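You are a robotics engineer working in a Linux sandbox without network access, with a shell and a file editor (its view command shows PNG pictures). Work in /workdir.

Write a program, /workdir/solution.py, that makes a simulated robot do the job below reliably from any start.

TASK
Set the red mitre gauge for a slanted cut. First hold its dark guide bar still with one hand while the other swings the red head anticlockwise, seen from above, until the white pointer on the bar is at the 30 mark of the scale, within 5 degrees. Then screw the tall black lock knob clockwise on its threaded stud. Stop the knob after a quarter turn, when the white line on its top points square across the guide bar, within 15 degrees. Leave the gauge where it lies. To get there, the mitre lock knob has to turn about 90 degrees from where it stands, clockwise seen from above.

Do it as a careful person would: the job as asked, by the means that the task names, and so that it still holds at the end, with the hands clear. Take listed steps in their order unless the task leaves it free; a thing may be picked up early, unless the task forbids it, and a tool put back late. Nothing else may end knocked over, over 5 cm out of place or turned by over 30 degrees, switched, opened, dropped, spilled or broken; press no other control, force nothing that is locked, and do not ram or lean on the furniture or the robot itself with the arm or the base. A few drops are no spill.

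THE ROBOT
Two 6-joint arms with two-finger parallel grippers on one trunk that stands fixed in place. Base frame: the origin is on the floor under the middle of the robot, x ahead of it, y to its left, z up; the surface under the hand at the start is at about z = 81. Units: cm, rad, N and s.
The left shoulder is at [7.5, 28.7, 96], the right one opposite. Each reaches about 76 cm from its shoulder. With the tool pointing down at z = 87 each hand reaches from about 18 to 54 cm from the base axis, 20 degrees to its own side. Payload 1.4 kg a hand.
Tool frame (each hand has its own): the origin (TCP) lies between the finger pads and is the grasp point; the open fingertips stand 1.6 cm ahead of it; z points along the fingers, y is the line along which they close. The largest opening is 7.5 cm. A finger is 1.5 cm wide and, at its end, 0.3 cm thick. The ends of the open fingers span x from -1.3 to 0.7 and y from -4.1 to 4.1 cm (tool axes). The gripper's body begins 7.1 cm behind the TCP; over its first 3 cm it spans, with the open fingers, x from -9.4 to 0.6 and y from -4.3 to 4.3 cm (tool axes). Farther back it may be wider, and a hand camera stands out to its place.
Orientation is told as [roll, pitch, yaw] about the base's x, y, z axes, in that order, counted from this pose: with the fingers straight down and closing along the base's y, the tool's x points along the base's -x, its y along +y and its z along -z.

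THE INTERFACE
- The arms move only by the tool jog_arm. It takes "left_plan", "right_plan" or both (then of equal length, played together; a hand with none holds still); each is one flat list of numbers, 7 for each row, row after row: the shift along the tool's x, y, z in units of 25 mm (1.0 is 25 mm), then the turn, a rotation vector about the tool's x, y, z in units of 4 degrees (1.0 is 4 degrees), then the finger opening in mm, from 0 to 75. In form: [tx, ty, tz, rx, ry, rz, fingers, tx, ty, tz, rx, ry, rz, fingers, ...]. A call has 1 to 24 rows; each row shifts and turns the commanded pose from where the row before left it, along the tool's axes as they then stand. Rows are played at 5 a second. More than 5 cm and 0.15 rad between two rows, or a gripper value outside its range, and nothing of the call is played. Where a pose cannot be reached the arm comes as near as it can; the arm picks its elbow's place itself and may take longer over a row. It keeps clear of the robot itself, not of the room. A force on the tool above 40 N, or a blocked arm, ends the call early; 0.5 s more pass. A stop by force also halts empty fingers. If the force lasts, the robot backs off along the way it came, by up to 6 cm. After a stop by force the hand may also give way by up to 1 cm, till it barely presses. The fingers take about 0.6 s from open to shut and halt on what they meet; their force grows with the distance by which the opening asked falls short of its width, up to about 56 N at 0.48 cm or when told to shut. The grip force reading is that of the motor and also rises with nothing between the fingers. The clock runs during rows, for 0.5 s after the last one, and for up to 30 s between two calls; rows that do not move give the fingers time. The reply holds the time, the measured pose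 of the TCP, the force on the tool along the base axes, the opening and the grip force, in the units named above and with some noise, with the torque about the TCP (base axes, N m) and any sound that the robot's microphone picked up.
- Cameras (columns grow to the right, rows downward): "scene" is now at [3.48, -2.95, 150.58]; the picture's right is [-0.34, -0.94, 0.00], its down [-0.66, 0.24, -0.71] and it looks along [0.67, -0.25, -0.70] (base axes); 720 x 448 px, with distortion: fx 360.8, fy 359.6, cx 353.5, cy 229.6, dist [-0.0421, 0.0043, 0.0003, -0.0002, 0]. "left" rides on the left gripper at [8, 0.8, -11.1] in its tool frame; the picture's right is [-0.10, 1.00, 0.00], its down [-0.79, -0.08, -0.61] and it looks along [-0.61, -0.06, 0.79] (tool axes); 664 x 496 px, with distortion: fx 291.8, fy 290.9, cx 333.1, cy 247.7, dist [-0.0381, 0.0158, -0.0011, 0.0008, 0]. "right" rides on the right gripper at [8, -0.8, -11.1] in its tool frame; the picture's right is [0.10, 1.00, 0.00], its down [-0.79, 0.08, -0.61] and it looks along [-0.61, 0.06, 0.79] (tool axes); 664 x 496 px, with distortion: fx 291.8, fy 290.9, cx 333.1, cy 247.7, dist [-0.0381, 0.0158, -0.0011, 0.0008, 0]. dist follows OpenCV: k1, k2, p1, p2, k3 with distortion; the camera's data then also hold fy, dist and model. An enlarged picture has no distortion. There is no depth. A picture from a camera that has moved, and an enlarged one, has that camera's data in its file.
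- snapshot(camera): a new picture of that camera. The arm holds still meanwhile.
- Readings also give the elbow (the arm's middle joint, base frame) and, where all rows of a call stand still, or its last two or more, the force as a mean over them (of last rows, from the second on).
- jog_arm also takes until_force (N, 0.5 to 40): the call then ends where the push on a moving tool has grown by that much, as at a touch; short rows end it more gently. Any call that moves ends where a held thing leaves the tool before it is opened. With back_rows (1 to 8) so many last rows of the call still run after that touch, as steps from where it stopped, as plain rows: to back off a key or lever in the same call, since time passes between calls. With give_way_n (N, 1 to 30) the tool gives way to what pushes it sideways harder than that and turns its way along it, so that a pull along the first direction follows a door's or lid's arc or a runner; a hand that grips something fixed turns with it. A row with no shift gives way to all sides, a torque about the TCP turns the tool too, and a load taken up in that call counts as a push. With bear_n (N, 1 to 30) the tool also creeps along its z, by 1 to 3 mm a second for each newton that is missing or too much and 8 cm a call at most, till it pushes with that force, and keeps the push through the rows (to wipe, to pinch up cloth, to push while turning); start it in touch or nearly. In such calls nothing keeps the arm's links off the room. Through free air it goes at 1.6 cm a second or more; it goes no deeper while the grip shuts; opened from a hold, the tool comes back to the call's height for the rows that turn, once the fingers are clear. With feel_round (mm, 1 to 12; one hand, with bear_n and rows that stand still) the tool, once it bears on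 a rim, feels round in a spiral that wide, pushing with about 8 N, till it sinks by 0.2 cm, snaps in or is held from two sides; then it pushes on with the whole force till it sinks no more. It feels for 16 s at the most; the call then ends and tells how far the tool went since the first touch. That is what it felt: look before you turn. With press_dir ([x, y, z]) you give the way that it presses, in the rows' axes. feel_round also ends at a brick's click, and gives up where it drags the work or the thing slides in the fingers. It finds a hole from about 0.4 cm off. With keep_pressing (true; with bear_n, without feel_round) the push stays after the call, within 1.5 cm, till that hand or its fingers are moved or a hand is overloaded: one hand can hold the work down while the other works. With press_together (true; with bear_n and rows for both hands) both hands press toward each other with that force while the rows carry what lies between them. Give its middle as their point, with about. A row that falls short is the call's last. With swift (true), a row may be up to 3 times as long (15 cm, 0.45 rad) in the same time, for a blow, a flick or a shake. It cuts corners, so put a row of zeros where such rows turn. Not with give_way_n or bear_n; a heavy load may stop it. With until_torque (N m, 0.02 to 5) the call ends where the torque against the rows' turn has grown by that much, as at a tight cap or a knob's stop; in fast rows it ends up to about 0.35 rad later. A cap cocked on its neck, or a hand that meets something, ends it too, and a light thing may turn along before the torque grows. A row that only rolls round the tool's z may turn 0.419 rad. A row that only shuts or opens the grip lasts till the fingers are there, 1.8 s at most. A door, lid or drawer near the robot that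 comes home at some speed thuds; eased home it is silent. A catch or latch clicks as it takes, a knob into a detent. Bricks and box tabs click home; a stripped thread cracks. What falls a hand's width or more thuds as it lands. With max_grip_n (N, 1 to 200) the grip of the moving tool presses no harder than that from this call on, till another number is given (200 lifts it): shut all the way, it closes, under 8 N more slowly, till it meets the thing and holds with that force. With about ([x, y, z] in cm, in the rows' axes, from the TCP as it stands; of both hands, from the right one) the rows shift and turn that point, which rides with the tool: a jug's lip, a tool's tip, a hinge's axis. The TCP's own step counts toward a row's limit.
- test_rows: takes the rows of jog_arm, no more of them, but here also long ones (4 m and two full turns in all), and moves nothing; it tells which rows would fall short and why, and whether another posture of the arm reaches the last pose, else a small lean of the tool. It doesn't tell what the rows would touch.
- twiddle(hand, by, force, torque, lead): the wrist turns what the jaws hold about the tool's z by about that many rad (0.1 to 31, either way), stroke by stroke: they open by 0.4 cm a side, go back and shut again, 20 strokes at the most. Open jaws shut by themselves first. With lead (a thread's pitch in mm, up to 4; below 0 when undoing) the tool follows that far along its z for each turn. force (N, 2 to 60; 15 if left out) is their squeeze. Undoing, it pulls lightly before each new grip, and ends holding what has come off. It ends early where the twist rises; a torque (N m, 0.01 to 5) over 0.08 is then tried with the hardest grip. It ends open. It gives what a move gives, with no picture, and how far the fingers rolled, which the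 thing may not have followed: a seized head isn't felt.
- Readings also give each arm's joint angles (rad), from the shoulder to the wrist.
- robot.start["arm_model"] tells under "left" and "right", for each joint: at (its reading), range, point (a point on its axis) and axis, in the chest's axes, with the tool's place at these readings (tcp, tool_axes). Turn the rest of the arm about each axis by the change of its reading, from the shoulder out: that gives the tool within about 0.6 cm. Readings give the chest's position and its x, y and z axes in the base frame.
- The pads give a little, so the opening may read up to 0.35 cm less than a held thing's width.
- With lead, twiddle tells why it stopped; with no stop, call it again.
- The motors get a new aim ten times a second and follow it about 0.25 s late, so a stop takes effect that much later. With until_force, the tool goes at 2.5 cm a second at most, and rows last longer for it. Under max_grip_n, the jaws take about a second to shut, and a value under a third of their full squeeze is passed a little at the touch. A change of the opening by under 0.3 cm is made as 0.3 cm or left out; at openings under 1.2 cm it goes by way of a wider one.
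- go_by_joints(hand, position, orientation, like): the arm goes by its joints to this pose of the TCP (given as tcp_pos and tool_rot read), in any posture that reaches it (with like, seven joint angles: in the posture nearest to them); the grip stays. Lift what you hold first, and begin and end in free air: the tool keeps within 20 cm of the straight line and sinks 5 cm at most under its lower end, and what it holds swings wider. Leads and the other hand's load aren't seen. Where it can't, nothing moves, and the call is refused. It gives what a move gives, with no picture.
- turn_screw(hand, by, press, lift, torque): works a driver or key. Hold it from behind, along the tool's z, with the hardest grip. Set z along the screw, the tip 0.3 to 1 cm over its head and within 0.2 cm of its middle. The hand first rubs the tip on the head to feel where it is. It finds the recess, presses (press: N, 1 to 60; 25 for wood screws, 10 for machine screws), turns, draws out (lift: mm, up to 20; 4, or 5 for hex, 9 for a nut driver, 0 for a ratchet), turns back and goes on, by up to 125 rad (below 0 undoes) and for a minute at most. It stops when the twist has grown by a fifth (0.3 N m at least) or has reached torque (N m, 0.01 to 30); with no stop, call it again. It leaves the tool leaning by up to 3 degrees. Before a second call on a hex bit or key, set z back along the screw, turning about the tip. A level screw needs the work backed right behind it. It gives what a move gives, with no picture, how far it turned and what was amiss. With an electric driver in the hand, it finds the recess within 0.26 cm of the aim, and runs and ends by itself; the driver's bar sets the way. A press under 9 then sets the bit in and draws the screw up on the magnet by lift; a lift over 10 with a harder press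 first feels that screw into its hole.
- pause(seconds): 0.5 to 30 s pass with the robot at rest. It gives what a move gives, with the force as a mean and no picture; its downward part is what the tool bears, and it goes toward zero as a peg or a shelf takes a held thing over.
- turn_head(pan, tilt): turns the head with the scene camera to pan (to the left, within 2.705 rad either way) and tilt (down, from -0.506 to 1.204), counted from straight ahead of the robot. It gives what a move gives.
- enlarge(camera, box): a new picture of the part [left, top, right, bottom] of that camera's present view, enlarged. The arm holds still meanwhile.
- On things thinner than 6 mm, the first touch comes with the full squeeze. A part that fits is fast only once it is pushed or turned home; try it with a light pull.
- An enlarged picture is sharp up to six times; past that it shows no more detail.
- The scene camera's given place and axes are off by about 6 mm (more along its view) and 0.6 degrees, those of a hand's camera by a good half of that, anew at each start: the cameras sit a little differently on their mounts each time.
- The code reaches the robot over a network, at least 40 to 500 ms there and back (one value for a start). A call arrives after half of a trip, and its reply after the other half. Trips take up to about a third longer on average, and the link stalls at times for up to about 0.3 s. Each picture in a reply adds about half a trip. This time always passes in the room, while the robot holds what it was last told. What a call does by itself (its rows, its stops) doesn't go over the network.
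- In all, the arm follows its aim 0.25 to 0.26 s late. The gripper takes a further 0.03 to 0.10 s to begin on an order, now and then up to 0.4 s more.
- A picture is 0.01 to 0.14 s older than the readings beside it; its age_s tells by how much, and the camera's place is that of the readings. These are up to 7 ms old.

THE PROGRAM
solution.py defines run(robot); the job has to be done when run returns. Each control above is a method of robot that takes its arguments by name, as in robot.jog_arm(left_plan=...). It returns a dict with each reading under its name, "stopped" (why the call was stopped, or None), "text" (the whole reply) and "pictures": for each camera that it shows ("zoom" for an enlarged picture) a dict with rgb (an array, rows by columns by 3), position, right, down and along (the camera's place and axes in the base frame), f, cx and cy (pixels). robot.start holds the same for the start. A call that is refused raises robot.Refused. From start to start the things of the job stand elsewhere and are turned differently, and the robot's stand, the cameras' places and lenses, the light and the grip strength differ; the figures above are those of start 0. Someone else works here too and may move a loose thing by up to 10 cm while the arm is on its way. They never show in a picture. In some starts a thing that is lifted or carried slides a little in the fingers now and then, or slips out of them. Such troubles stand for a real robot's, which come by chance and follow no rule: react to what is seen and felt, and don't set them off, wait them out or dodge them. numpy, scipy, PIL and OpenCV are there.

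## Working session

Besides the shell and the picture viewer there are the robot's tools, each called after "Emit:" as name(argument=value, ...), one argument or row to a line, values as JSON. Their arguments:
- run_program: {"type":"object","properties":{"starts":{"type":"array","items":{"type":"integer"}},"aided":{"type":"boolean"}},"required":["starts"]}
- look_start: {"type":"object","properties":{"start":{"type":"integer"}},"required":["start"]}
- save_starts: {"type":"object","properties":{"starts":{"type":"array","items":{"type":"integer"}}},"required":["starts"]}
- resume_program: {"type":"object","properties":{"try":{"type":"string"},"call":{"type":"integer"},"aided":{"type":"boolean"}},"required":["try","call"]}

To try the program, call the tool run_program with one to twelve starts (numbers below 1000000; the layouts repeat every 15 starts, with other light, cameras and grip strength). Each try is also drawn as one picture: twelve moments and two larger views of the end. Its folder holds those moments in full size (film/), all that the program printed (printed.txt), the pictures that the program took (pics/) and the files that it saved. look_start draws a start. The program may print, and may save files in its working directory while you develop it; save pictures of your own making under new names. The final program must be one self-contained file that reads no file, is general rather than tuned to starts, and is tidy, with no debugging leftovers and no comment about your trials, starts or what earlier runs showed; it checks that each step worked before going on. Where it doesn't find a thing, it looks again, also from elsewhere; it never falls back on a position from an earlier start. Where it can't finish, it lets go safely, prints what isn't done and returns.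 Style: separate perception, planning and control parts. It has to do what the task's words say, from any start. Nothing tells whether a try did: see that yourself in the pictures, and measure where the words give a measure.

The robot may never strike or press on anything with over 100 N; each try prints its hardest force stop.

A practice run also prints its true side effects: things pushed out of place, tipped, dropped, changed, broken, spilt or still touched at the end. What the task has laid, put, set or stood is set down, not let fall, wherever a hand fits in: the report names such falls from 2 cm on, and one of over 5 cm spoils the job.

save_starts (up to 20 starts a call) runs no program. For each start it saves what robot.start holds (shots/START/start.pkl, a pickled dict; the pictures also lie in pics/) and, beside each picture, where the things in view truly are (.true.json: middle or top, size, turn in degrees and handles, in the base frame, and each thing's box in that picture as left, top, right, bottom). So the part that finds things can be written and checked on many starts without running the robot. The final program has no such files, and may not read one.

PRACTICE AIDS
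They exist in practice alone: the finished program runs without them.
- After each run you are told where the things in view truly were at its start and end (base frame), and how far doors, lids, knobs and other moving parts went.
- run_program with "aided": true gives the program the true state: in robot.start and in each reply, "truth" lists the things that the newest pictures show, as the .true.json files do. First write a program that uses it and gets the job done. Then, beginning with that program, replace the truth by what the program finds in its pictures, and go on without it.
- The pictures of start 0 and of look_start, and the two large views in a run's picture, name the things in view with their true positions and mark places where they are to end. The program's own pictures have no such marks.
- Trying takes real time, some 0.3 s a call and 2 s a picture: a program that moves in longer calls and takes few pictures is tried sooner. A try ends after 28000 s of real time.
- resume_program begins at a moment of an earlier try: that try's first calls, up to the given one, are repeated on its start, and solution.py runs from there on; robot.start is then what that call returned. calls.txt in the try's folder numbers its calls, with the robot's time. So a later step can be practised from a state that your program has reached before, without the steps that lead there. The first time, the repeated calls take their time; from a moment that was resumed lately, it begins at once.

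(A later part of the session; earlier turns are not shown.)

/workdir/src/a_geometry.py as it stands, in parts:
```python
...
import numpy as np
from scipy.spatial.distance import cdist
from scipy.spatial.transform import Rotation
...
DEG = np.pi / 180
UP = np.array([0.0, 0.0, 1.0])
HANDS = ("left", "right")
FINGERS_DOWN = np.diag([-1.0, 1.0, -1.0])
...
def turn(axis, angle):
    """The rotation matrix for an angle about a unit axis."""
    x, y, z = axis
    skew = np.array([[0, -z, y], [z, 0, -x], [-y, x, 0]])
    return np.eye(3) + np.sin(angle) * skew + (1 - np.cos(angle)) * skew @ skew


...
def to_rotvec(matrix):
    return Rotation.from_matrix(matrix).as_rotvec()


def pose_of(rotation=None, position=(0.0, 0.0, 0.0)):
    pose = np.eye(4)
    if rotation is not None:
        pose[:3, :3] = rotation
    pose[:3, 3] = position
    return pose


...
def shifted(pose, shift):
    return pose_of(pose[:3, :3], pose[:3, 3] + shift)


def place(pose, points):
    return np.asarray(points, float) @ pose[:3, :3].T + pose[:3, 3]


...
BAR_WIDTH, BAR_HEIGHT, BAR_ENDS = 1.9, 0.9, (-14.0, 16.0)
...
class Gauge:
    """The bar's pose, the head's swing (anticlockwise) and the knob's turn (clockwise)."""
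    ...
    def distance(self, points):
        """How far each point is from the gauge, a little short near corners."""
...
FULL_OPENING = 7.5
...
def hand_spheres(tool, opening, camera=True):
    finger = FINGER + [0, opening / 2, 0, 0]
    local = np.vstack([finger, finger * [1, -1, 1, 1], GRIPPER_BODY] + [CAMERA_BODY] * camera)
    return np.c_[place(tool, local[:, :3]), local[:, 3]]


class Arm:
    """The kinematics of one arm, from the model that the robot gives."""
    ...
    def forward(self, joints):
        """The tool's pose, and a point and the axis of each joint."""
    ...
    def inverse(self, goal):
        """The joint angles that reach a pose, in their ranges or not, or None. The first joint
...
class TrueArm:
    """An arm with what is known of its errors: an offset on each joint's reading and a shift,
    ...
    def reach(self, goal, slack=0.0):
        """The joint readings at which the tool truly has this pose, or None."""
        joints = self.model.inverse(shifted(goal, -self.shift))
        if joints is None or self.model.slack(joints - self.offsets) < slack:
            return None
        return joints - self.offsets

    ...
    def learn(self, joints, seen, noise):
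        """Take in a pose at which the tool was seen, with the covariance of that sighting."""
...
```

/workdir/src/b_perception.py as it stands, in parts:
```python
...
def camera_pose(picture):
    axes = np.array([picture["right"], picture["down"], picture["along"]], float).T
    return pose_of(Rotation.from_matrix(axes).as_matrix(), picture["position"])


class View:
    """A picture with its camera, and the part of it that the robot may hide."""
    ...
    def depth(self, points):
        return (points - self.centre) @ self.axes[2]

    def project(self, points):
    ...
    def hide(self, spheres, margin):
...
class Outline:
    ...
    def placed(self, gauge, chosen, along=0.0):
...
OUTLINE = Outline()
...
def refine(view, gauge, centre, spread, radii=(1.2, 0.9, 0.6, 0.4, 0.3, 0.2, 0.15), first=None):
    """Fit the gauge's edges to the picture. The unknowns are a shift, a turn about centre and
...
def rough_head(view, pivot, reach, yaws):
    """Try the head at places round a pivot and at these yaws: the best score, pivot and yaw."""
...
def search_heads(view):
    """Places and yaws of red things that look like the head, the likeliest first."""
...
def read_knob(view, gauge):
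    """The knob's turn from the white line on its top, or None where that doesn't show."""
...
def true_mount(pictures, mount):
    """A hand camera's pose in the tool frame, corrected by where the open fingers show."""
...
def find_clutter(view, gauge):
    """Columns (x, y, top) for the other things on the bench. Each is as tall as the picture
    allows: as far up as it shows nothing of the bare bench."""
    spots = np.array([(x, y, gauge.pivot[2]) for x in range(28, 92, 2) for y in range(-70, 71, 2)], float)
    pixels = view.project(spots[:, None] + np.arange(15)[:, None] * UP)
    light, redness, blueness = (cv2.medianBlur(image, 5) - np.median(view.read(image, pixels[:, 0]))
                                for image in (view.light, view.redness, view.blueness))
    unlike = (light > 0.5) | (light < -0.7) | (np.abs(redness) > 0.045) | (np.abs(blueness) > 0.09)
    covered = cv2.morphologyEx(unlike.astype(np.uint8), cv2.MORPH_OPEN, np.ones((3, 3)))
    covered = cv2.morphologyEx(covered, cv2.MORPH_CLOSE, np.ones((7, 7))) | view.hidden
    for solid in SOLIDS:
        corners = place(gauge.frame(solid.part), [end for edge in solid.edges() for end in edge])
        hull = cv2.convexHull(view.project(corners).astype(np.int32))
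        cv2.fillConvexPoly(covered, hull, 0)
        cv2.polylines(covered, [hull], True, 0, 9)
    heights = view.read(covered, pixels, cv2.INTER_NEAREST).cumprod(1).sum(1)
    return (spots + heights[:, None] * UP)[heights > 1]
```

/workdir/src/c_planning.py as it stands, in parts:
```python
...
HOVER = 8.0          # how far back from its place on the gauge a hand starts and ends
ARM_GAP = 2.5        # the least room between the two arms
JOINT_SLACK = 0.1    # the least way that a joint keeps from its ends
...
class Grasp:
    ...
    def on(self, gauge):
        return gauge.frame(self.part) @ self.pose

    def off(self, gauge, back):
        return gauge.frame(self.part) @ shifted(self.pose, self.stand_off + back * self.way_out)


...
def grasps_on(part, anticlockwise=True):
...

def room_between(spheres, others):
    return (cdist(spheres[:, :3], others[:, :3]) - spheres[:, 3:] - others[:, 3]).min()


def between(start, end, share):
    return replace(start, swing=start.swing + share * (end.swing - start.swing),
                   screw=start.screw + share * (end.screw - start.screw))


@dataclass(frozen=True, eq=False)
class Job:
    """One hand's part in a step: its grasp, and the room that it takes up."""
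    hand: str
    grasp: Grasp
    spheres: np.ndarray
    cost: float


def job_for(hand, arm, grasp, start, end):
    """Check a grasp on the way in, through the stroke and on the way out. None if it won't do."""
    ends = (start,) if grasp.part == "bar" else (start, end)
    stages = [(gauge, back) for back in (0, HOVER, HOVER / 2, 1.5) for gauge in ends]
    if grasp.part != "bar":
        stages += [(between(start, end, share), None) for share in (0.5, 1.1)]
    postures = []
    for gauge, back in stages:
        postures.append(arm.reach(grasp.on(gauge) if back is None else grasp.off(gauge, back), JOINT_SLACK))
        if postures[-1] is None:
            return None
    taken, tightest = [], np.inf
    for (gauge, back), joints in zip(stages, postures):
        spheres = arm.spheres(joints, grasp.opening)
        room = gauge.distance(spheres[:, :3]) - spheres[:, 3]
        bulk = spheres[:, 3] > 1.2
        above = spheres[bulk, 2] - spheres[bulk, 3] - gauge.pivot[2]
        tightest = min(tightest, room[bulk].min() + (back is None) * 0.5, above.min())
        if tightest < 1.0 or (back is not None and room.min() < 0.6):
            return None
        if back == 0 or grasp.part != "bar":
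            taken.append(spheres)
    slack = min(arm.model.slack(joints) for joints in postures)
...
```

View /workdir/dev/a.png

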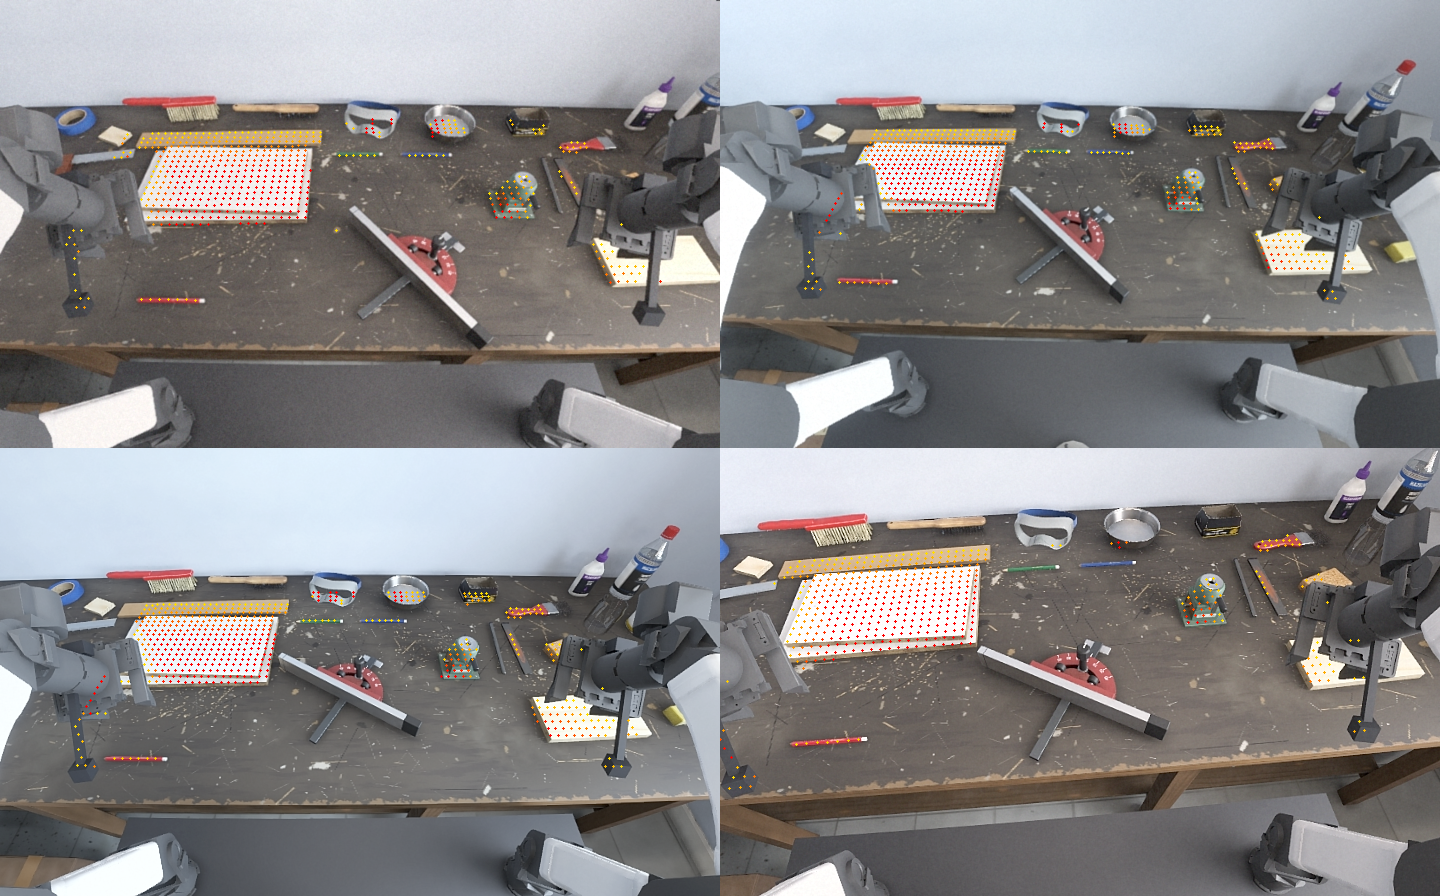

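```bash
cd /workdir && python - <<'E'
p='/workdir/src/b_perception.py'; s=open(p).read()
s=s.replace('''    """Columns (x, y, top) for the other things on the bench. Each is as tall as the picture
    allows: as far up as it shows nothing of the bare bench."""''','''    """Points that fill the other things on the bench. Each thing is taken as tall as the picture
    allows: as far up as that shows nothing of the bare bench."""''')
s=s.replace('''    pixels = view.project(spots[:, None] + np.arange(15)[:, None] * UP)
''','''    columns = spots[:, None] + np.arange(14)[:, None] * UP
    pixels = view.project(columns)
''')
s=s.replace('''    heights = view.read(covered, pixels, cv2.INTER_NEAREST).cumprod(1).sum(1)
    return (spots + heights[:, None] * UP)[heights > 1]
''','''    filled = view.read(covered, pixels, cv2.INTER_NEAREST).cumprod(1) > 0
    return columns[:, 1:][filled[:, 1:]]
''')
open(p,'w').write(s)
p='/workdir/src/a_geometry.py'; s=open(p).read()
s=s.replace("from scipy.spatial.distance import cdist","from scipy.spatial import KDTree\nfrom scipy.spatial.distance import cdist")
open(p,'w').write(s)

p='/workdir/src/c_planning.py'; s=open(p).read()
s=s[:s.index('def room_between')]
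s+='''def room_between(spheres, others):
    return (cdist(spheres[:, :3], others[:, :3]) - spheres[:, 3:] - others[:, 3]).min()


def between(start, end, share):
    return replace(start, swing=start.swing + share * (end.swing - start.swing),
                   screw=start.screw + share * (end.screw - start.screw))


@dataclass(frozen=True, eq=False)
class Job:
    """One hand's share of a step: its grasp, and the room that it takes up."""
    hand: str
    grasp: Grasp
    spheres: np.ndarray
    cost: float


class Planner:
    """Finds grasps, places to look from and paths, clear of the bench and what is on it."""

    def __init__(self, arms, clutter):
        self.arms = arms
        self.clutter = KDTree(np.vstack([clutter, [0, 0, 0]]))

    def room_to_clutter(self, spheres):
        return (self.clutter.query(spheres[:, :3], distance_upper_bound=15)[0] - spheres[:, 3]).min() - 1

    def room(self, spheres, gauge, other_arm):
        return min((gauge.distance(spheres[:, :3]) - spheres[:, 3]).min(),
                   (spheres[:, 2] - spheres[:, 3]).min() - gauge.pivot[2],
                   self.room_to_clutter(spheres), room_between(spheres, other_arm))

    def job(self, hand, grasp, start, end):
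        """Check a grasp on the way in, through the stroke and on the way out. None if it won't do."""
        arm = self.arms[hand]
        ends = (start,) if grasp.part == "bar" else (start, end)
        stages = [(gauge, back) for back in (0, HOVER, HOVER / 2, 1.5) for gauge in ends]
        if grasp.part != "bar":
            stages += [(between(start, end, share), None) for share in (0.5, 1.1)]
        postures = []
        for gauge, back in stages:
            postures.append(arm.reach(grasp.on(gauge) if back is None else grasp.off(gauge, back), JOINT_SLACK))
            if postures[-1] is None:
                return None
        passed, tightest = [], np.inf
        for (gauge, back), joints in zip(stages, postures):
            spheres = arm.spheres(joints, grasp.opening)
            room = gauge.distance(spheres[:, :3]) - spheres[:, 3]
            bulk = spheres[:, 3] > 1.2
            above = spheres[bulk, 2] - spheres[bulk, 3] - gauge.pivot[2]
            tightest = min(tightest, room[bulk].min() + 0.5 * (back is None), above.min())
            if tightest < 1.0 or (back is not None and room.min() < 0.6):
                return None
            passed.append(spheres)
        tightest = min(tightest, self.room_to_clutter(np.vstack(passed)) - 1)
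        if tightest < 1.0:
            return None
        slack = min(arm.model.slack(joints) for joints in postures)
        cost = grasp.cost + 20 * max(0.35 - slack, 0) ** 2 + 0.4 * max(3 - tightest, 0) ** 2
        return Job(hand, grasp, passed[0] if grasp.part == "bar" else np.vstack(passed), cost)

    def jobs(self, hand, grasps, start, end):
        found = (self.job(hand, grasp, start, end) for grasp in grasps)
        return sorted(filter(None, found), key=lambda job: job.cost)

    def step(self, part, start, end):
        """The cost of the best way to turn a part while the bar is held, and its two jobs."""
        best = (np.inf, None, None)
        on_bar, on_part = grasps_on("bar"), grasps_on(part, end.swing > start.swing)
        for holder, worker in (HANDS, HANDS[::-1]):
            works = self.jobs(worker, on_part, start, end)
            holds = self.jobs(holder, on_bar, start, start) if works else []
            for hold, work in product(holds, works):
                if hold.cost + work.cost < best[0]:
                    room = room_between(hold.spheres, work.spheres)
                    cost = hold.cost + work.cost + 0.15 * max(6 - room, 0) ** 2
                    if room > ARM_GAP and cost < best[0]:
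                        best = (cost, hold, work)
        return best

    def lookout(self, job, gauge, mount, other_arm):
        """Joint angles near a job's start from which the hand's camera sees much of the gauge."""
        arm, hover = self.arms[job.hand], job.grasp.off(gauge, HOVER)
        points = OUTLINE.placed(gauge, np.arange(len(OUTLINE.points)))
        points = points[np.linalg.norm(points - gauge.pivot, axis=1) < 14]
        best, best_worth = None, -np.inf
        for shift in product(range(-12, 13, 4), range(-12, 13, 4), (0, 4, 8)):
            pose = shifted(hover, shift)
            x, y, z = place(np.linalg.inv(pose @ mount), points).T
            in_picture = (z > 6) & (np.abs(x) < 1.05 * z) & (np.abs(y) < 0.8 * z)
            worth = (in_picture & ((y < 0) | (np.abs(x) > 0.75 * z))).mean() - 0.025 * np.linalg.norm(shift)
            joints = arm.reach(pose, JOINT_SLACK) if worth > best_worth else None
            if joints is not None and self.room(arm.spheres(joints, FULL_OPENING), gauge, other_arm) > 4:
                best, best_worth = joints, worth
        return arm.reach(hover) if best is None else best

    def path(self, hand, start, goal, opening, gauge, other_arm):
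        """Joint angles that lead from start to goal with room all round, or None."""
        arm = self.arms[hand]

        def room_at(joints):
            return self.room(arm.spheres(joints, opening), gauge, other_arm)

        def is_clear(a, b):
            count = int(np.abs(b - a).max() / 0.05) + 2
            return all(room_at(joints) > min(4, room_a - 0.3 + 3 * np.abs(joints - start).max(),
                                             room_b - 0.3 + 3 * np.abs(joints - goal).max())
                       for joints in np.linspace(a, b, count))

        room_a, room_b = room_at(start), room_at(goal)
        if is_clear(start, goal):
            return [goal]
        draw = np.random.default_rng(0)
        vias = start + draw.uniform(0, 1, (400, 6)) * (goal - start) + draw.normal(0, 0.25, (400, 6))
        for via in sorted(vias, key=lambda q: np.linalg.norm(q - start) + np.linalg.norm(goal - q)):
            if arm.model.slack(via) > JOINT_SLACK and room_at(via) > 4 and is_clear(via, goal) and is_clear(start, via):
                return [via, goal]
        return None
'''
open(p,'w').write(s)
E
cat > src/d_control.py <<'E'
# ======================================================================================
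# Control
# ======================================================================================

class Setback(Exception):
    """A step did not go as planned."""


class Rig:
    """The robot with its newest readings, and moves in terms of where the tools truly are."""
    FAST, SLOW = (2.5, 0.1), (0.5, 0.05)   # cm and rad in one row

    def __init__(self, robot):
        self.robot, self.readings = robot, robot.start
        self.arms = {hand: TrueArm(robot.start, hand) for hand in HANDS}
        self.aims = {hand: self.read_pose(hand) for hand in HANDS}
        self.trims = {hand: np.zeros(6) for hand in HANDS}
        self.grips = dict.fromkeys(HANDS, FULL_OPENING)
        self.mounts = {hand: np.linalg.inv(self.read_pose(hand)) @ camera_pose(robot.start["pictures"][hand])
                       for hand in HANDS}

    def read_pose(self, hand):
        rotation = Rotation.from_euler("xyz", self.readings[hand + "_tool_rot"]).as_matrix()
        return pose_of(rotation @ FINGERS_DOWN, self.readings[hand + "_tcp_pos"])

    def joints(self, hand):
        read = np.array(self.readings[hand + "_joint angles"])[Arm.MOVING]
        solved = self.arms[hand].model.inverse(self.read_pose(hand))
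        return solved if solved is not None and np.abs(solved - read).max() < 0.1 else read

    def tool(self, hand):
        return self.arms[hand].tool(self.joints(hand))

    def gap(self, hand):
        return self.readings[hand + "_finger_gap"]

    def spheres(self, hand):
        return self.arms[hand].spheres(self.joints(hand), self.gap(hand))

    def picture(self, camera):
        return self.robot.snapshot(camera=camera)["pictures"][camera]

    def rows(self, hand, aims):
        plan = []
        for before, aim in zip([self.aims[hand], *aims], aims):
            step = np.linalg.inv(before) @ aim
            plan += [*(step[:3, 3] / 2.5), *(to_rotvec(step[:3, :3]) / (4 * DEG)), 10 * self.grips[hand]]
        return {hand + "_plan": [round(float(number), 5) for number in plan]}

    def play(self, hand, aims, **options):
        """Send poses, in terms of the readings, as rows."""
        for first in range(0, len(aims), 24):
            batch = aims[first:first + 24]
            self.readings = self.robot.jog_arm(**self.rows(hand, batch), **options)
            self.aims[hand] = batch[-1]
            short = self.readings.get(f"{hand} hand out of reach, approached as far as the arm can")
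            if self.readings["stopped"] or short:
                self.aims[hand] = self.read_pose(hand)
                raise Setback(f"the {hand} arm stopped: {self.readings['stopped'] or short}")

    def follow(self, hand, waypoints, pace):
        """Go through joint angles, evenly in the joints and within the pace."""
        model = self.arms[hand].model
        joints = model.inverse(self.aims[hand])
        joints = self.joints(hand) if joints is None else joints
        aims = []
        for goal in np.array(waypoints) + self.trims[hand]:
            poses = [model.forward(q)[0] for q in np.linspace(joints, goal, 9)]
            steps = [np.linalg.inv(a) @ b for a, b in zip(poses, poses[1:])]
            longest = max(max(np.linalg.norm(step[:3, 3]) / pace[0],
                              np.linalg.norm(to_rotvec(step[:3, :3])) / pace[1]) for step in steps)
            count = max(1, int(np.ceil(8 * longest)))
            aims += [model.forward(q)[0] for q in np.linspace(joints, goal, count + 1)[1:]]
            joints = goal
        self.play(hand, aims)

    def move(self, hand, poses, pace):
        """Bring the tool through true poses."""
        waypoints = [self.arms[hand].reach(pose) for pose in poses]
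        if any(joints is None for joints in waypoints):
            raise Setback(f"the {hand} arm cannot reach its place")
        self.follow(hand, waypoints, pace)

    def settle(self, hand, poses, pace):
        """Move, then aim past the last pose by as much as the soft joints trail it."""
        self.move(hand, poses, pace)
        for _ in range(3):
            miss = np.linalg.inv(poses[-1]) @ self.tool(hand)
            if np.linalg.norm(miss[:3, 3]) < 0.2 and np.linalg.norm(to_rotvec(miss[:3, :3])) < 1.5 * DEG:
                return
            trim = self.trims[hand] + 0.8 * (self.arms[hand].reach(poses[-1]) - self.joints(hand))
            self.trims[hand] = trim.clip(-0.04, 0.04)
            self.move(hand, poses[-1:], self.SLOW)

    def set_grip(self, hand, opening, force=200):
        self.grips[hand] = opening
        self.play(hand, [self.aims[hand]] * 4, max_grip_n=force)
        return self.gap(hand)


def other(hand):
    return HANDS[hand == "left"]


class Worker:
    """Does the job step by step, and keeps what is known of the gauge."""

    def __init__(self, robot):
        self.robot, self.rig = robot, Rig(robot)
        self.gauge = self.planner = None
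        self.engaged = {}

    def rest_joints(self, hand):
        side = 1 if hand == "left" else -1
        rotation = turn(UP, 0.45 * side) @ turn([0, 1, 0], -0.5) @ FINGERS_DOWN
        return self.rig.arms[hand].model.inverse(pose_of(rotation, [28, 43 * side, 104]))

    def prepare(self):
        """Take the arms out of the head camera's view and check how the hand cameras sit."""
        rig = self.rig
        for hand in HANDS:
            rig.follow(hand, [self.rest_joints(hand)], Rig.FAST)
            rig.mounts[hand] = true_mount([self.robot.start["pictures"][hand], rig.picture(hand)], rig.mounts[hand])
        self.robot.turn_head(pan=0.0, tilt=0.98)

    # ---- Looking

    def scene_view(self, picture):
        view = View(picture)
        for hand in HANDS:
            view.hide(self.rig.spheres(hand), 0.5)
        return view

    def survey(self):
        """Find the gauge with the head camera and read both of its angles."""
        overview = self.scene_view(self.rig.picture("scene"))
        for _, pivot, yaw in search_heads(overview)[:2]:
            middle = overview.project(pivot + 2 * UP)
            half = 16 * overview.focal[0] / overview.depth(pivot)
            box = np.clip(np.r_[middle - half, middle + half], 0, np.tile(overview.size - 1, 2))
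            view = self.scene_view(self.robot.enlarge(camera="scene", box=box.tolist())["pictures"]["zoom"])
            fits = [refine(view, Gauge(pose_of(turn(UP, yaw - swing), pivot), swing), pivot,
                           [5, 5, 0.8, 0.01, 0.01, 0.3, 0.3]) for swing in np.arange(0, 46, 7.5) * DEG]
            fit = max(filter(None, fits), key=lambda fit: fit.matched, default=None)
            screw = fit and read_knob(view, fit.gauge)
            LOG('survey', fit and (fit.gauge.pivot, np.degrees([fit.gauge.yaw, fit.gauge.swing]), fit.matched, fit.on_bar, round(fit.share, 2)), screw and np.degrees(screw))
            if fit and fit.share > 0.6 and fit.on_bar > 40 and screw is not None:
                self.gauge = Gauge(pose_of(turn(UP, fit.gauge.yaw), fit.gauge.pivot), fit.gauge.swing, screw)
                self.planner = Planner(self.rig.arms, find_clutter(overview, self.gauge))
                return
        raise Setback("the gauge was not found")

    def hand_view(self, hand):
        tool = self.rig.tool(hand)
        view = View(self.rig.picture(hand), tool @ self.rig.mounts[hand])
        view.hide(hand_spheres(tool, self.rig.gap(hand), camera=False)[:-4], 0.2)
        view.hide(self.rig.spheres(other(hand)), 1.0)
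        DUMP('hand', hand, self)
        return view

    def register(self, hand, roughly):
        """Learn from the hand's camera where the hand truly is beside the gauge."""
        gauge, tool, view = self.gauge, self.rig.tool(hand), self.hand_view(hand)
        tcp, heading = tool[:3, 3], gauge.yaw + gauge.swing
        if roughly:
            _, pivot, yaw = rough_head(view, gauge.pivot, 3.6, heading + np.arange(-8, 9, 2) * DEG)
            shift = pivot + turn(UP, yaw - heading) @ (tcp - gauge.pivot) - tcp
            fits = [refine(view, gauge, tcp, [2, 2, 2, 0.08, 0.08, 0.1, 0.01], first=first)
                    for first in (None, np.r_[shift, 0, 0, yaw - heading, 0])]
        else:
            fits = [refine(view, gauge, tcp, [0.5, 0.5, 0.5, 0.02, 0.02, 0.03, 0.01], (0.6, 0.4, 0.3, 0.2, 0.15))]
        fit = max(filter(None, fits), key=lambda fit: fit.matched, default=None)
        if fit is None:
            LOG('look', hand, None)
            return False
        seen = gauge.pose @ np.linalg.inv(fit.gauge.pose) @ tool
        LOG('look', hand, seen[:3, 3] - tcp, np.degrees(to_rotvec(seen[:3, :3] @ tool[:3, :3].T)), fit.matched, round(fit.share, 2), np.sqrt(np.diag(fit.covariance))[:3])
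        if fit.share < 0.55:
            return False
        self.rig.arms[hand].learn(self.rig.joints(hand), seen,
                                  fit.covariance[:6, :6] + np.diag([0.05] * 3 + [0.003] * 3) ** 2)
        return True

    # ---- Moving

    def travel(self, hand, goal, opening):
        rig = self.rig
        path = None if goal is None else self.planner.path(
            hand, rig.joints(hand), goal, max(opening, rig.gap(hand)), self.gauge, rig.spheres(other(hand)))
        if path is None:
            raise Setback(f"no clear way for the {hand} arm")
        rig.trims[hand], rig.grips[hand] = np.zeros(6), opening
        rig.follow(hand, path, Rig.FAST)

    def approach(self, job):
        """Bring a hand to just above its place, looking on the way."""
        rig, hand, grasp = self.rig, job.hand, job.grasp
        self.travel(hand, self.planner.lookout(job, self.gauge, rig.mounts[hand], rig.spheres(other(hand))), grasp.opening)
        if not self.register(hand, roughly=True):
            raise Setback("the gauge is not where it was")
        self.travel(hand, rig.arms[hand].reach(grasp.off(self.gauge, HOVER)), grasp.opening)
        self.register(hand, roughly=False)
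        self.engaged[hand] = grasp
        rig.move(hand, [grasp.off(self.gauge, back) for back in (6, 4)], Rig.SLOW)
        self.register(hand, roughly=False)
        rig.settle(hand, [grasp.off(self.gauge, 3)], Rig.SLOW)

    def withdraw(self, hand):
        """Let go, back away from the gauge and go to rest."""
        rig, grasp = self.rig, self.engaged.pop(hand, None)
        if grasp:
            if rig.grips[hand] != grasp.opening:
                rig.set_grip(hand, grasp.opening)
            here = rig.tool(hand) @ np.linalg.inv(grasp.pose)
            poses = [here @ shifted(grasp.pose, grasp.stand_off + back * grasp.way_out) for back in (0, 2, 4, 6, HOVER)]
            rig.trims[hand] = np.zeros(6)
            rig.follow(hand, [q for q in map(rig.arms[hand].reach, poses) if q is not None], Rig.SLOW)
        self.travel(hand, self.rest_joints(hand), rig.grips[hand])

    def hold_bar(self, job):
        """Lower the fingertips to the bench on both sides of the bar, and grip it."""
        rig, hand, grasp = self.rig, job.hand, job.grasp
        self.approach(job)
        rig.settle(hand, [grasp.off(self.gauge, back) for back in (2, 1)], Rig.SLOW)
        lowered = grasp.off(self.gauge, 1)
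        above = rig.tool(hand)[2, 3] - lowered[2, 3]
        for back in (0.3, -0.2, -0.6, -1.0):
            lowered = grasp.off(self.gauge, back)
            rig.move(hand, [lowered], Rig.SLOW)
            held_up = rig.tool(hand)[2, 3] - lowered[2, 3] - above
            SHOW(f'down {back} held {held_up:.2f}', hand, self)
            if held_up > 0.25:
                rig.move(hand, [shifted(lowered, (held_up - 0.1) * UP)], Rig.SLOW)
                break
        gap = rig.set_grip(hand, 0)
        SHOW('shut', hand, self)
        if abs(gap - BAR_WIDTH) > 0.4:
            raise Setback(f"the fingers closed to {gap} cm, not on the bar")
E
cat > dev/log.py <<'E'


import pickle
np.set_printoptions(precision=2,suppress=True,linewidth=200)
DUMPS=[]
def LOG(*a): print(*a)
def DUMP(kind,hand,w):
    r=w.rig; DUMPS.append(dict(kind=kind,hand=hand,gauge=(w.gauge.pose,w.gauge.swing,w.gauge.screw),tools={h:r.tool(h) for h in HANDS},mounts=dict(r.mounts),gaps={h:r.gap(h) for h in HANDS},spheres={h:r.spheres(h) for h in HANDS}))
    pickle.dump(DUMPS,open('dumps.pkl','wb'))
def SHOW(n,h,w):
    rig=w.rig; r=rig.readings; lag=rig.read_pose(h)[:3,3]-rig.aims[h][:3,3]; lr=np.degrees(to_rotvec(rig.read_pose(h)[:3,:3]@rig.aims[h][:3,:3].T))
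    print(n,h[0],'at',(np.linalg.inv(w.gauge.pose)@rig.tool(h))[:3,3],'lag',lag,lr.round(1),'F',r[h+'_ft_force'],'T',r[h+'_wrist_torque'],'gap',r[h+'_finger_gap'],r[h+'_grip_force'],[(k,r[k]) for k in r if 'sound' in k or 'hear' in k])
def desc(j):
    R=j.grasp.pose[:3,:3]; lean=np.arcsin(R[2,1]); pitch=-np.arctan2(R[2,0],-R[2,2]); yaw=np.degrees(np.arctan2(-R[0,1],R[1,1]))
    return f"{j.hand[0]} at{j.grasp.pose[:3,3].round(1)} yaw{yaw:.0f} p{pitch:.2f} l{lean:.2f} sl{np.arccos(j.grasp.way_out[2]):.2f} c{j.cost:.2f}"
E
cat > dev/exp3.py <<'E'
def run(robot):
    w=Worker(robot); rig=w.rig; w.prepare(); w.survey(); g=w.gauge
    c,hold,work=w.planner.step('head',g,replace(g,swing=30*DEG)); print(c,desc(hold),'|',desc(work))
    w.hold_bar(hold); w.approach(work); W,H=work.hand,hold.hand; G=work.grasp
    rig.settle(W,[G.off(g,b) for b in (1.5,0)],Rig.SLOW); SHOW('off',W,w)
    for a in (0,6,12,18,24,30):
        rig.move(W,[G.on(replace(g,swing=(a-d)*DEG)) for d in (3,0)],Rig.SLOW); SHOW(f'push{a}',W,w); SHOW('      ',H,w)
        if a in (12,30):
            for h in (W,H):
                v=w.hand_view(h)
                fs=[refine(v,replace(g,swing=(a+d)*DEG),rig.tool(h)[:3,3],[.6,.6,.3,.01,.01,.06,.2]) for d in (-12,-6,0)]
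                f=max(filter(None,fs),key=lambda f:f.matched,default=None)
                print('   measure',h,f and (np.degrees([f.gauge.yaw-g.yaw,f.gauge.swing,np.sqrt(f.covariance[6,6])]),f.matched,f.on_bar,round(f.share,2)))
    w.gauge=replace(g,swing=28*DEG)
    w.withdraw(W); w.withdraw(H); w.survey(); g=w.gauge
    for s in (90,45):
        c,hold,work=w.planner.step('knob',g,replace(g,screw=g.screw+s*DEG))
        if hold: break
    print(s,c,desc(hold),'|',desc(work))
    w.hold_bar(hold); w.approach(work); W,H=work.hand,hold.hand; G=work.grasp
    rig.settle(W,[G.off(g,b) for b in (1.5,0)],Rig.SLOW); SHOW('off',W,w)
    rig.set_grip(W,0,25); SHOW('shut',W,w)
    for a in range(15,s+1,15):
        rig.move(W,[G.on(replace(g,screw=g.screw+(a-d)*DEG)) for d in (10,5,0)],Rig.SLOW); SHOW(f'screw{a}',W,w); SHOW('       ',H,w)
    w.gauge=replace(g,screw=g.screw+s*DEG)
    w.withdraw(W); w.withdraw(H); w.survey()
E
cat src/*.py dev/log.py dev/exp3.py > solution.py; python -c "import solution"
```

```text
(no output)
```

Emit:
run_program(
  starts=[8],
)

```text
start 8: the program ran to its end; ended at 161 s after 88 calls; force stops 0; side effects: none; picture: runs/009_start8/film.png
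truly, at the start (base frame, cm): mitre gauge middle [40.9, -9.7, 81.4], turned 101.0 degrees; mitre head middle [41.4, -12.2, 83.4], turned to 0.0 degrees (shut 0.0, open 45.0); mitre lock knob middle [42.1, -16.1, 87.0], turned to 0.0 degrees (shut 0.0, open 120.0); mitre fence middle [40.8, -9.0, 84.4], slid to 0.0 (shut 0.0, open 5.0); left fence knob middle [38.0, -13.5, 84.8], turned to 120.0 degrees (shut 0.0, open 120.0); right fence knob middle [45.0, -12.2, 84.8], turned to 120.0 degrees (shut 0.0, open 120.0); sharpener crank middle [50.9, -40.0, 89.7], turned to 0.0 degrees (shut 0.0, open 360.0); shavings drawer middle [57.0, -39.5, 82.8], slid to 0.0 (shut 0.0, open 4.0); pencil middle [30.0, 40.0, 81.4], turned -90.0 degrees
truly, at the end (base frame, cm): mitre gauge middle [41.0, -9.7, 81.4], turned 100.0 degrees; mitre head middle [42.0, -12.0, 83.4], turned to 24.3 degrees (shut 0.0, open 45.0); mitre lock knob middle [42.1, -16.1, 87.0], turned to 85.9 degrees (shut 0.0, open 120.0); pencil middle [30.0, 40.0, 81.4], turned -90.0 degrees; sharpener crank middle [50.9, -40.0, 89.7], turned to 0.0 degrees (shut 0.0, open 360.0); shavings drawer middle [57.0, -39.5, 82.8], slid to 0.0 (shut 0.0, open 4.0); left fence knob middle [39.4, -14.5, 84.8], turned to 120.0 degrees (shut 0.0, open 120.0); short pine board middle [40.0, -70.0, 81.9], turned -88.0 degrees; blue tape hook middle [51.4, 64.9, 82.8], slid to -0.0 (shut 0.0, open 4.0); blue tape lock middle [54.9, 64.1, 82.8], slid to 0.0 (shut 0.0, open 0.7); small white panel middle [63.5, 34.0, 83.4], turned -92.0 degrees; large white panel middle [63.0, 35.0, 81.8], turned -89.0 degrees; blue tape measure middle [54.5, 67.7, 83.0], turned -80.0 degrees; mitre fence middle [40.2, -9.3, 84.4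], slid to -0.0 (shut 0.0, open 5.0); right fence knob middle [45.3, -10.4, 84.8], turned to 120.0 degrees (shut 0.0, open 120.0); steel rod middle [64.0, -53.2, 81.5], turned -5.0 degrees
truly, parts that move: mitre head turns from 0 (shut) to 45 (open) degrees: 0 at the start, 0 to 24.3 on the way, 24.3 at the end; mitre lock knob turns from 0 (shut) to 120 (open) degrees: 0 at the start, 0 to 85.9 on the way, 85.9 at the end; mitre fence slides from 0 (shut) to 50 (open) mm: 0 at the start, 0 to 0 on the way, -0 at the end; left fence knob turns from 0 (shut) to 120 (open) degrees: 120 at the start, 120 to 120 on the way, 120 at the end; right fence knob turns from 0 (shut) to 120 (open) degrees: 120 at the start, 120 to 120 on the way, 120 at the end; sharpener crank turns from 0 (shut) to 360 (open) degrees: 0 at the start, 0 to 0 on the way, 0 at the end; shavings drawer slides from 0 (shut) to 40 (open) mm: 0 at the start, 0 to 0 on the way, 0 at the end; blue tape hook slides from 0 (shut) to 40 (open) mm: -0 at the start, -0 to -0 on the way, -0 at the end
] F [-1.6, -0.6, 0.9] T [0.03, 0.06, 0.03] gap 4.56 0.1 []
down -0.2 held 0.36 l at [14.58  0.04  1.79] lag [ 0.14 -0.23  0.88] [-0.4 -0.6 -0.2] F [-2.8, 1.1, 4.1] T [0.02, 0.12, -0.04] gap 4.56 0.4 []
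shut l at [14.57  0.07  1.8 ] lag [ 0.11 -0.24  0.63] [-0.5 -0.5 -0.2] F [-2.5, 1.0, 1.7] T [0.07, 0.12, 0.0] gap 1.87 50.6 []
look right [ 0.75 -0.13 -0.68] [-0.36  0.06 -0.03] 345 0.84 [0.11 0.13 0.06]
look right [ 0.02  0.03 -0.03] [-0.29 -0.08  0.  ] 334 0.82 [0.09 0.11 0.05]
look right [-0.05 -0.03  0.01] [ 0.06 -0.13  0.01] 309 0.79 [0.07 0.08 0.05]
off r at [-5.72  0.07  8.39] lag [ 0.11 -0.03  0.68] [-0.3 -0.8 -0. ] F [0.8, 0.1, 1.2] T [0.0, 0.05, -0.01] gap 5.4 0.0 []
shut r at [-5.67  0.06  8.28] lag [0.11 0.02 0.58] [-0.1 -0.7 -0.1] F [-3.1, -0.6, 1.0] T [-0.08, -0.03, -0.05] gap 2.58 26.3 []
screw15 r at [-5.57  0.07  8.29] lag [0.14 0.1  0.59] [ 0.1 -0.5  1.3] F [6.3, 1.2, 3.5] T [-0.06, 0.01, 0.22] gap 2.56 25.1 []
        l at [14.56  0.06  1.8 ] lag [ 0.12 -0.25  0.63] [-0.5 -0.5 -0.4] F [-1.9, 2.1, 2.3] T [-0.04, -0.04, -0.02] gap 1.87 51.2 []
screw30 r at [-5.56  0.1   8.28] lag [0.16 0.08 0.57] [ 0.1 -0.6  1.5] F [1.3, -0.3, 3.7] T [-0.1, -0.03, 0.25] gap 2.56 25.3 []
        l at [14.56  0.05  1.8 ] lag [ 0.13 -0.25  0.63] [-0.5 -0.5 -0.4] F [-3.7, 1.8, 3.8] T [-0.05, -0.12, -0.05] gap 1.87 51.0 []
screw45 r at [-5.58  0.11  8.28] lag [0.21 0.01 0.58] [-0.1 -0.6  1.6] F [3.6, 0.0, 2.8] T [-0.1, 0.06, 0.21] gap 2.58 25.4 []
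        l at [14.56  0.04  1.8 ] lag [ 0.14 -0.25  0.63] [-0.5 -0.5 -0.4] F [-1.6, 1.4, 2.9] T [-0.09, -0.1, -0.03] gap 1.87 51.5 []
screw60 r at [-5.59  0.14  8.3 ] lag [ 0.21 -0.05  0.6 ] [-0.3 -0.7  1.5] F [-3.3, -1.0, 0.7] T [-0.09, -0.14, 0.22] gap 2.58 25.2 []
        l at [14.56  0.04  1.8 ] lag [ 0.14 -0.25  0.63] [-0.5 -0.5 -0.4] F [-1.5, 1.5, 1.9] T [-0.14, -0.05, -0.02] gap 1.87 50.8 []
screw75 r at [-5.59  0.16  8.29] lag [ 0.2  -0.11  0.59] [-0.5 -0.9  1.5] F [-4.5, -2.4, 0.7] T [-0.25, -0.01, 0.22] gap 2.58 25.2 []
        l at [14.56  0.03  1.8 ] lag [ 0.15 -0.25  0.63] [-0.5 -0.5 -0.4] F [-2.2, 1.6, 1.7] T [-0.1, -0.18, -0.04] gap 1.87 50.9 []
screw90 r at [-5.57  0.17  8.29] lag [ 0.19 -0.16  0.59] [-0.6 -1.2  1.6] F [-4.3, -1.5, 0.0] T [-0.17, -0.14, 0.24] gap 2.58 25.3 []
        l at [14.56  0.03  1.8 ] lag [ 0.15 -0.25  0.63] [-0.5 -0.5 -0.4] F [-2.1, 1.8, 1.3] T [-0.17, -0.16, -0.05] gap 1.87 50.8 []
survey (array([ 40.81, -10.65,  81.66]), array([100.65,  24.4 ]), 446, 166, np.float64(0.77)) 91.0
```

```bash
cd /workdir && head -60 runs/009_start8/printed.txt
```

```text
survey (array([ 40.38, -10.55,  82.32]), array([101.01,   0.18]), 407, 167, np.float64(0.84)) 2.0
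1.2178857889966044 l at[14.8 -0.   1.6] yaw180 p0.60 l0.00 sl0.00 c0.36 | r at[-1.6 -7.4  4.7] yaw-100 p0.30 l0.40 sl0.00 c0.86
look left [-0.76  1.32  0.83] [2.05 4.07 2.07] 328 0.75 [0.07 0.07 0.1 ]
look left [-0.08  0.11 -0.09] [ 0.21 -0.1  -0.13] 277 0.73 [0.05 0.06 0.12]
look left [-0.    0.17 -0.03] [-0.09 -0.1   0.17] 204 0.77 [0.04 0.06 0.1 ]
down 0.3 held -0.03 l at [14.75 -0.11  1.96] lag [0.24 0.04 0.47] [-0.3 -0.6  0.4] F [0.2, -0.4, 1.9] T [0.06, 0.02, 0.04] gap 4.6 0.2 []
down -0.2 held 0.26 l at [14.7  -0.15  1.74] lag [ 0.29 -0.    0.76] [-0.2 -0.6  0.3] F [1.4, 0.3, 4.6] T [0.06, 0.18, -0.02] gap 4.6 0.0 []
shut l at [14.69 -0.09  1.75] lag [ 0.23 -0.02  0.6 ] [-0.3 -0.6  0.2] F [-1.2, 1.2, 3.3] T [0.05, 0.09, -0.02] gap 1.87 50.9 []
look right [-0.65  0.08  1.15] [-2.14 -1.51  1.72] 346 0.85 [0.1  0.12 0.08]
look right [-0.08  0.09 -0.23] [-0.07  0.36  0.21] 165 0.83 [0.06 0.08 0.06]
look right [-0.18  0.05  0.04] [-0.28 -0.01 -0.07] 162 0.82 [0.05 0.05 0.05]
off r at [-2.86 -7.29  4.53] lag [-0.06 -0.    0.53] [ 0.  -0.5  0. ] F [-1.1, -0.2, 1.3] T [-0.01, 0.02, 0.0] gap 0.0 36.0 []
push0 r at [-1.93 -7.2   4.28] lag [-0.07 -0.35  0.28] [-0.2 -0.1 -0.8] F [-4.4, -1.0, 1.0] T [0.01, 0.0, -0.04] gap 0.0 36.0 []
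       l at [14.69 -0.09  1.75] lag [ 0.23 -0.02  0.6 ] [-0.3 -0.6  0. ] F [-1.5, 1.7, 3.8] T [0.05, -0.02, -0.03] gap 1.87 50.5 []
push6 r at [-1.04 -7.56  4.31] lag [ 0.14 -0.21  0.32] [-0.  -0.4 -0.6] F [-0.1, 0.1, 0.2] T [0.06, -0.04, 0.04] gap 0.0 36.1 []
       l at [14.69 -0.09  1.75] lag [ 0.23 -0.02  0.6 ] [-0.3 -0.6  0. ] F [-2.3, 1.7, 3.1] T [0.07, -0.04, 0.04] gap 1.87 50.8 []
push12 r at [-0.35 -7.53  4.27] lag [ 0.07 -0.32  0.29] [-0.2 -0.8 -0.5] F [-5.7, -1.3, -0.6] T [-0.05, -0.05, -0.06] gap 0.0 35.6 []
       l at [14.69 -0.09  1.75] lag [ 0.23 -0.02  0.6 ] [-0.3 -0.6  0. ] F [-0.7, 0.9, 2.3] T [0.05, 0.02, 0.02] gap 1.87 50.8 []
   measure right (array([0.45, 6.52, 0.45]), 135, 9, np.float64(0.85))
   measure left (array([-0.11,  6.9 ,  1.11]), 148, 31, np.float64(0.66))
push18 r at [ 0.41 -7.53  4.27] lag [ 0.12 -0.34  0.3 ] [ 0.  -0.7 -0.8] F [-5.7, -2.0, 0.3] T [-0.07, -0.07, -0.07] gap 0.0 36.1 []
       l at [14.69 -0.09  1.75] lag [ 0.23 -0.02  0.6 ] [-0.3 -0.6  0. ] F [-1.5, 1.2, 2.8] T [0.05, 0.05, 0.04] gap 1.87 51.6 []
push24 r at [ 1.18 -7.48  4.31] lag [ 0.19 -0.33  0.34] [-0.2 -0.7 -1. ] F [-4.0, -2.5, 0.4] T [-0.05, -0.03, -0.04] gap 0.0 36.0 []
       l at [14.69 -0.09  1.75] lag [ 0.23 -0.02  0.6 ] [-0.3 -0.6  0. ] F [-1.6, 2.3, 2.6] T [0.06, 0.03, -0.01] gap 1.87 50.2 []
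push30 r at [ 1.95 -7.26  4.36] lag [ 0.17 -0.34  0.39] [-0.2 -0.9 -0.5] F [-8.3, -3.3, 0.7] T [-0.05, -0.03, -0.07] gap 0.0 35.9 []
       l at [14.69 -0.09  1.75] lag [ 0.23 -0.02  0.6 ] [-0.3 -0.6  0. ] F [-1.4, 0.3, 3.7] T [0.1, 0.01, 0.04] gap 1.87 51.3 []
   measure right (array([ 0.2 , 24.25,  0.93]), 91, 8, np.float64(0.95))
   measure left (array([-0.25, 24.76,  0.97]), 147, 31, np.float64(0.7))
survey (array([ 40.84, -10.66,  81.61]), array([100.88,  24.33]), 452, 159, np.float64(0.78)) -2.0
90 0.3066557374756837 l at[14.5 -0.   1.7] yaw180 p0.30 l0.00 sl0.00 c0.09 | r at[-0.2  0.1  8.4] yaw-22 p0.30 l0.00 sl0.00 c0.12
look left [ 0.66 -0.49 -0.81] [0.03 0.37 0.08] 364 0.77 [0.1  0.07 0.09]
look left [-0.03 -0.18 -0.16] [-0.16  0.09 -0.23] 284 0.88 [0.06 0.06 0.09]
look left [ 0.11 -0.05  0.07] [ 0.12 -0.19  0.04] 224 0.87 [0.05 0.05 0.12]
down 0.3 held 0.09 l at [14.6   0.05  2.02] lag [ 0.12 -0.21  0.61] [-0.4 -0.6 -0.2] F [-1.6, -0.6, 0.9] T [0.03, 0.06, 0.03] gap 4.56 0.1 []
down -0.2 held 0.36 l at [14.58  0.04  1.79] lag [ 0.14 -0.23  0.88] [-0.4 -0.6 -0.2] F [-2.8, 1.1, 4.1] T [0.02, 0.12, -0.04] gap 4.56 0.4 []
shut l at [14.57  0.07  1.8 ] lag [ 0.11 -0.24  0.63] [-0.5 -0.5 -0.2] F [-2.5, 1.0, 1.7] T [0.07, 0.12, 0.0] gap 1.87 50.6 []
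look right [ 0.75 -0.13 -0.68] [-0.36  0.06 -0.03] 345 0.84 [0.11 0.13 0.06]
look right [ 0.02  0.03 -0.03] [-0.29 -0.08  0.  ] 334 0.82 [0.09 0.11 0.05]
look right [-0.05 -0.03  0.01] [ 0.06 -0.13  0.01] 309 0.79 [0.07 0.08 0.05]
off r at [-5.72  0.07  8.39] lag [ 0.11 -0.03  0.68] [-0.3 -0.8 -0. ] F [0.8, 0.1, 1.2] T [0.0, 0.05, -0.01] gap 5.4 0.0 []
shut r at [-5.67  0.06  8.28] lag [0.11 0.02 0.58] [-0.1 -0.7 -0.1] F [-3.1, -0.6, 1.0] T [-0.08, -0.03, -0.05] gap 2.58 26.3 []
screw15 r at [-5.57  0.07  8.29] lag [0.14 0.1  0.59] [ 0.1 -0.5  1.3] F [6.3, 1.2, 3.5] T [-0.06, 0.01, 0.22] gap 2.56 25.1 []
        l at [14.56  0.06  1.8 ] lag [ 0.12 -0.25  0.63] [-0.5 -0.5 -0.4] F [-1.9, 2.1, 2.3] T [-0.04, -0.04, -0.02] gap 1.87 51.2 []
screw30 r at [-5.56  0.1   8.28] lag [0.16 0.08 0.57] [ 0.1 -0.6  1.5] F [1.3, -0.3, 3.7] T [-0.1, -0.03, 0.25] gap 2.56 25.3 []
        l at [14.56  0.05  1.8 ] lag [ 0.13 -0.25  0.63] [-0.5 -0.5 -0.4] F [-3.7, 1.8, 3.8] T [-0.05, -0.12, -0.05] gap 1.87 51.0 []
screw45 r at [-5.58  0.11  8.28] lag [0.21 0.01 0.58] [-0.1 -0.6  1.6] F [3.6, 0.0, 2.8] T [-0.1, 0.06, 0.21] gap 2.58 25.4 []
        l at [14.56  0.04  1.8 ] lag [ 0.14 -0.25  0.63] [-0.5 -0.5 -0.4] F [-1.6, 1.4, 2.9] T [-0.09, -0.1, -0.03] gap 1.87 51.5 []
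screw60 r at [-5.59  0.14  8.3 ] lag [ 0.21 -0.05  0.6 ] [-0.3 -0.7  1.5] F [-3.3, -1.0, 0.7] T [-0.09, -0.14, 0.22] gap 2.58 25.2 []
        l at [14.56  0.04  1.8 ] lag [ 0.14 -0.25  0.63] [-0.5 -0.5 -0.4] F [-1.5, 1.5, 1.9] T [-0.14, -0.05, -0.02] gap 1.87 50.8 []
screw75 r at [-5.59  0.16  8.29] lag [ 0.2  -0.11  0.59] [-0.5 -0.9  1.5] F [-4.5, -2.4, 0.7] T [-0.25, -0.01, 0.22] gap 2.58 25.2 []
        l at [14.56  0.03  1.8 ] lag [ 0.15 -0.25  0.63] [-0.5 -0.5 -0.4] F [-2.2, 1.6, 1.7] T [-0.1, -0.18, -0.04] gap 1.87 50.9 []
screw90 r at [-5.57  0.17  8.29] lag [ 0.19 -0.16  0.59] [-0.6 -1.2  1.6] F [-4.3, -1.5, 0.0] T [-0.17, -0.14, 0.24] gap 2.58 25.3 []
        l at [14.56  0.03  1.8 ] lag [ 0.15 -0.25  0.63] [-0.5 -0.5 -0.4] F [-2.1, 1.8, 1.3] T [-0.17, -0.16, -0.05] gap 1.87 50.8 []
survey (array([ 40.81, -10.65,  81.66]), array([100.65,  24.4 ]), 446, 166, np.float64(0.77)) 91.0
```

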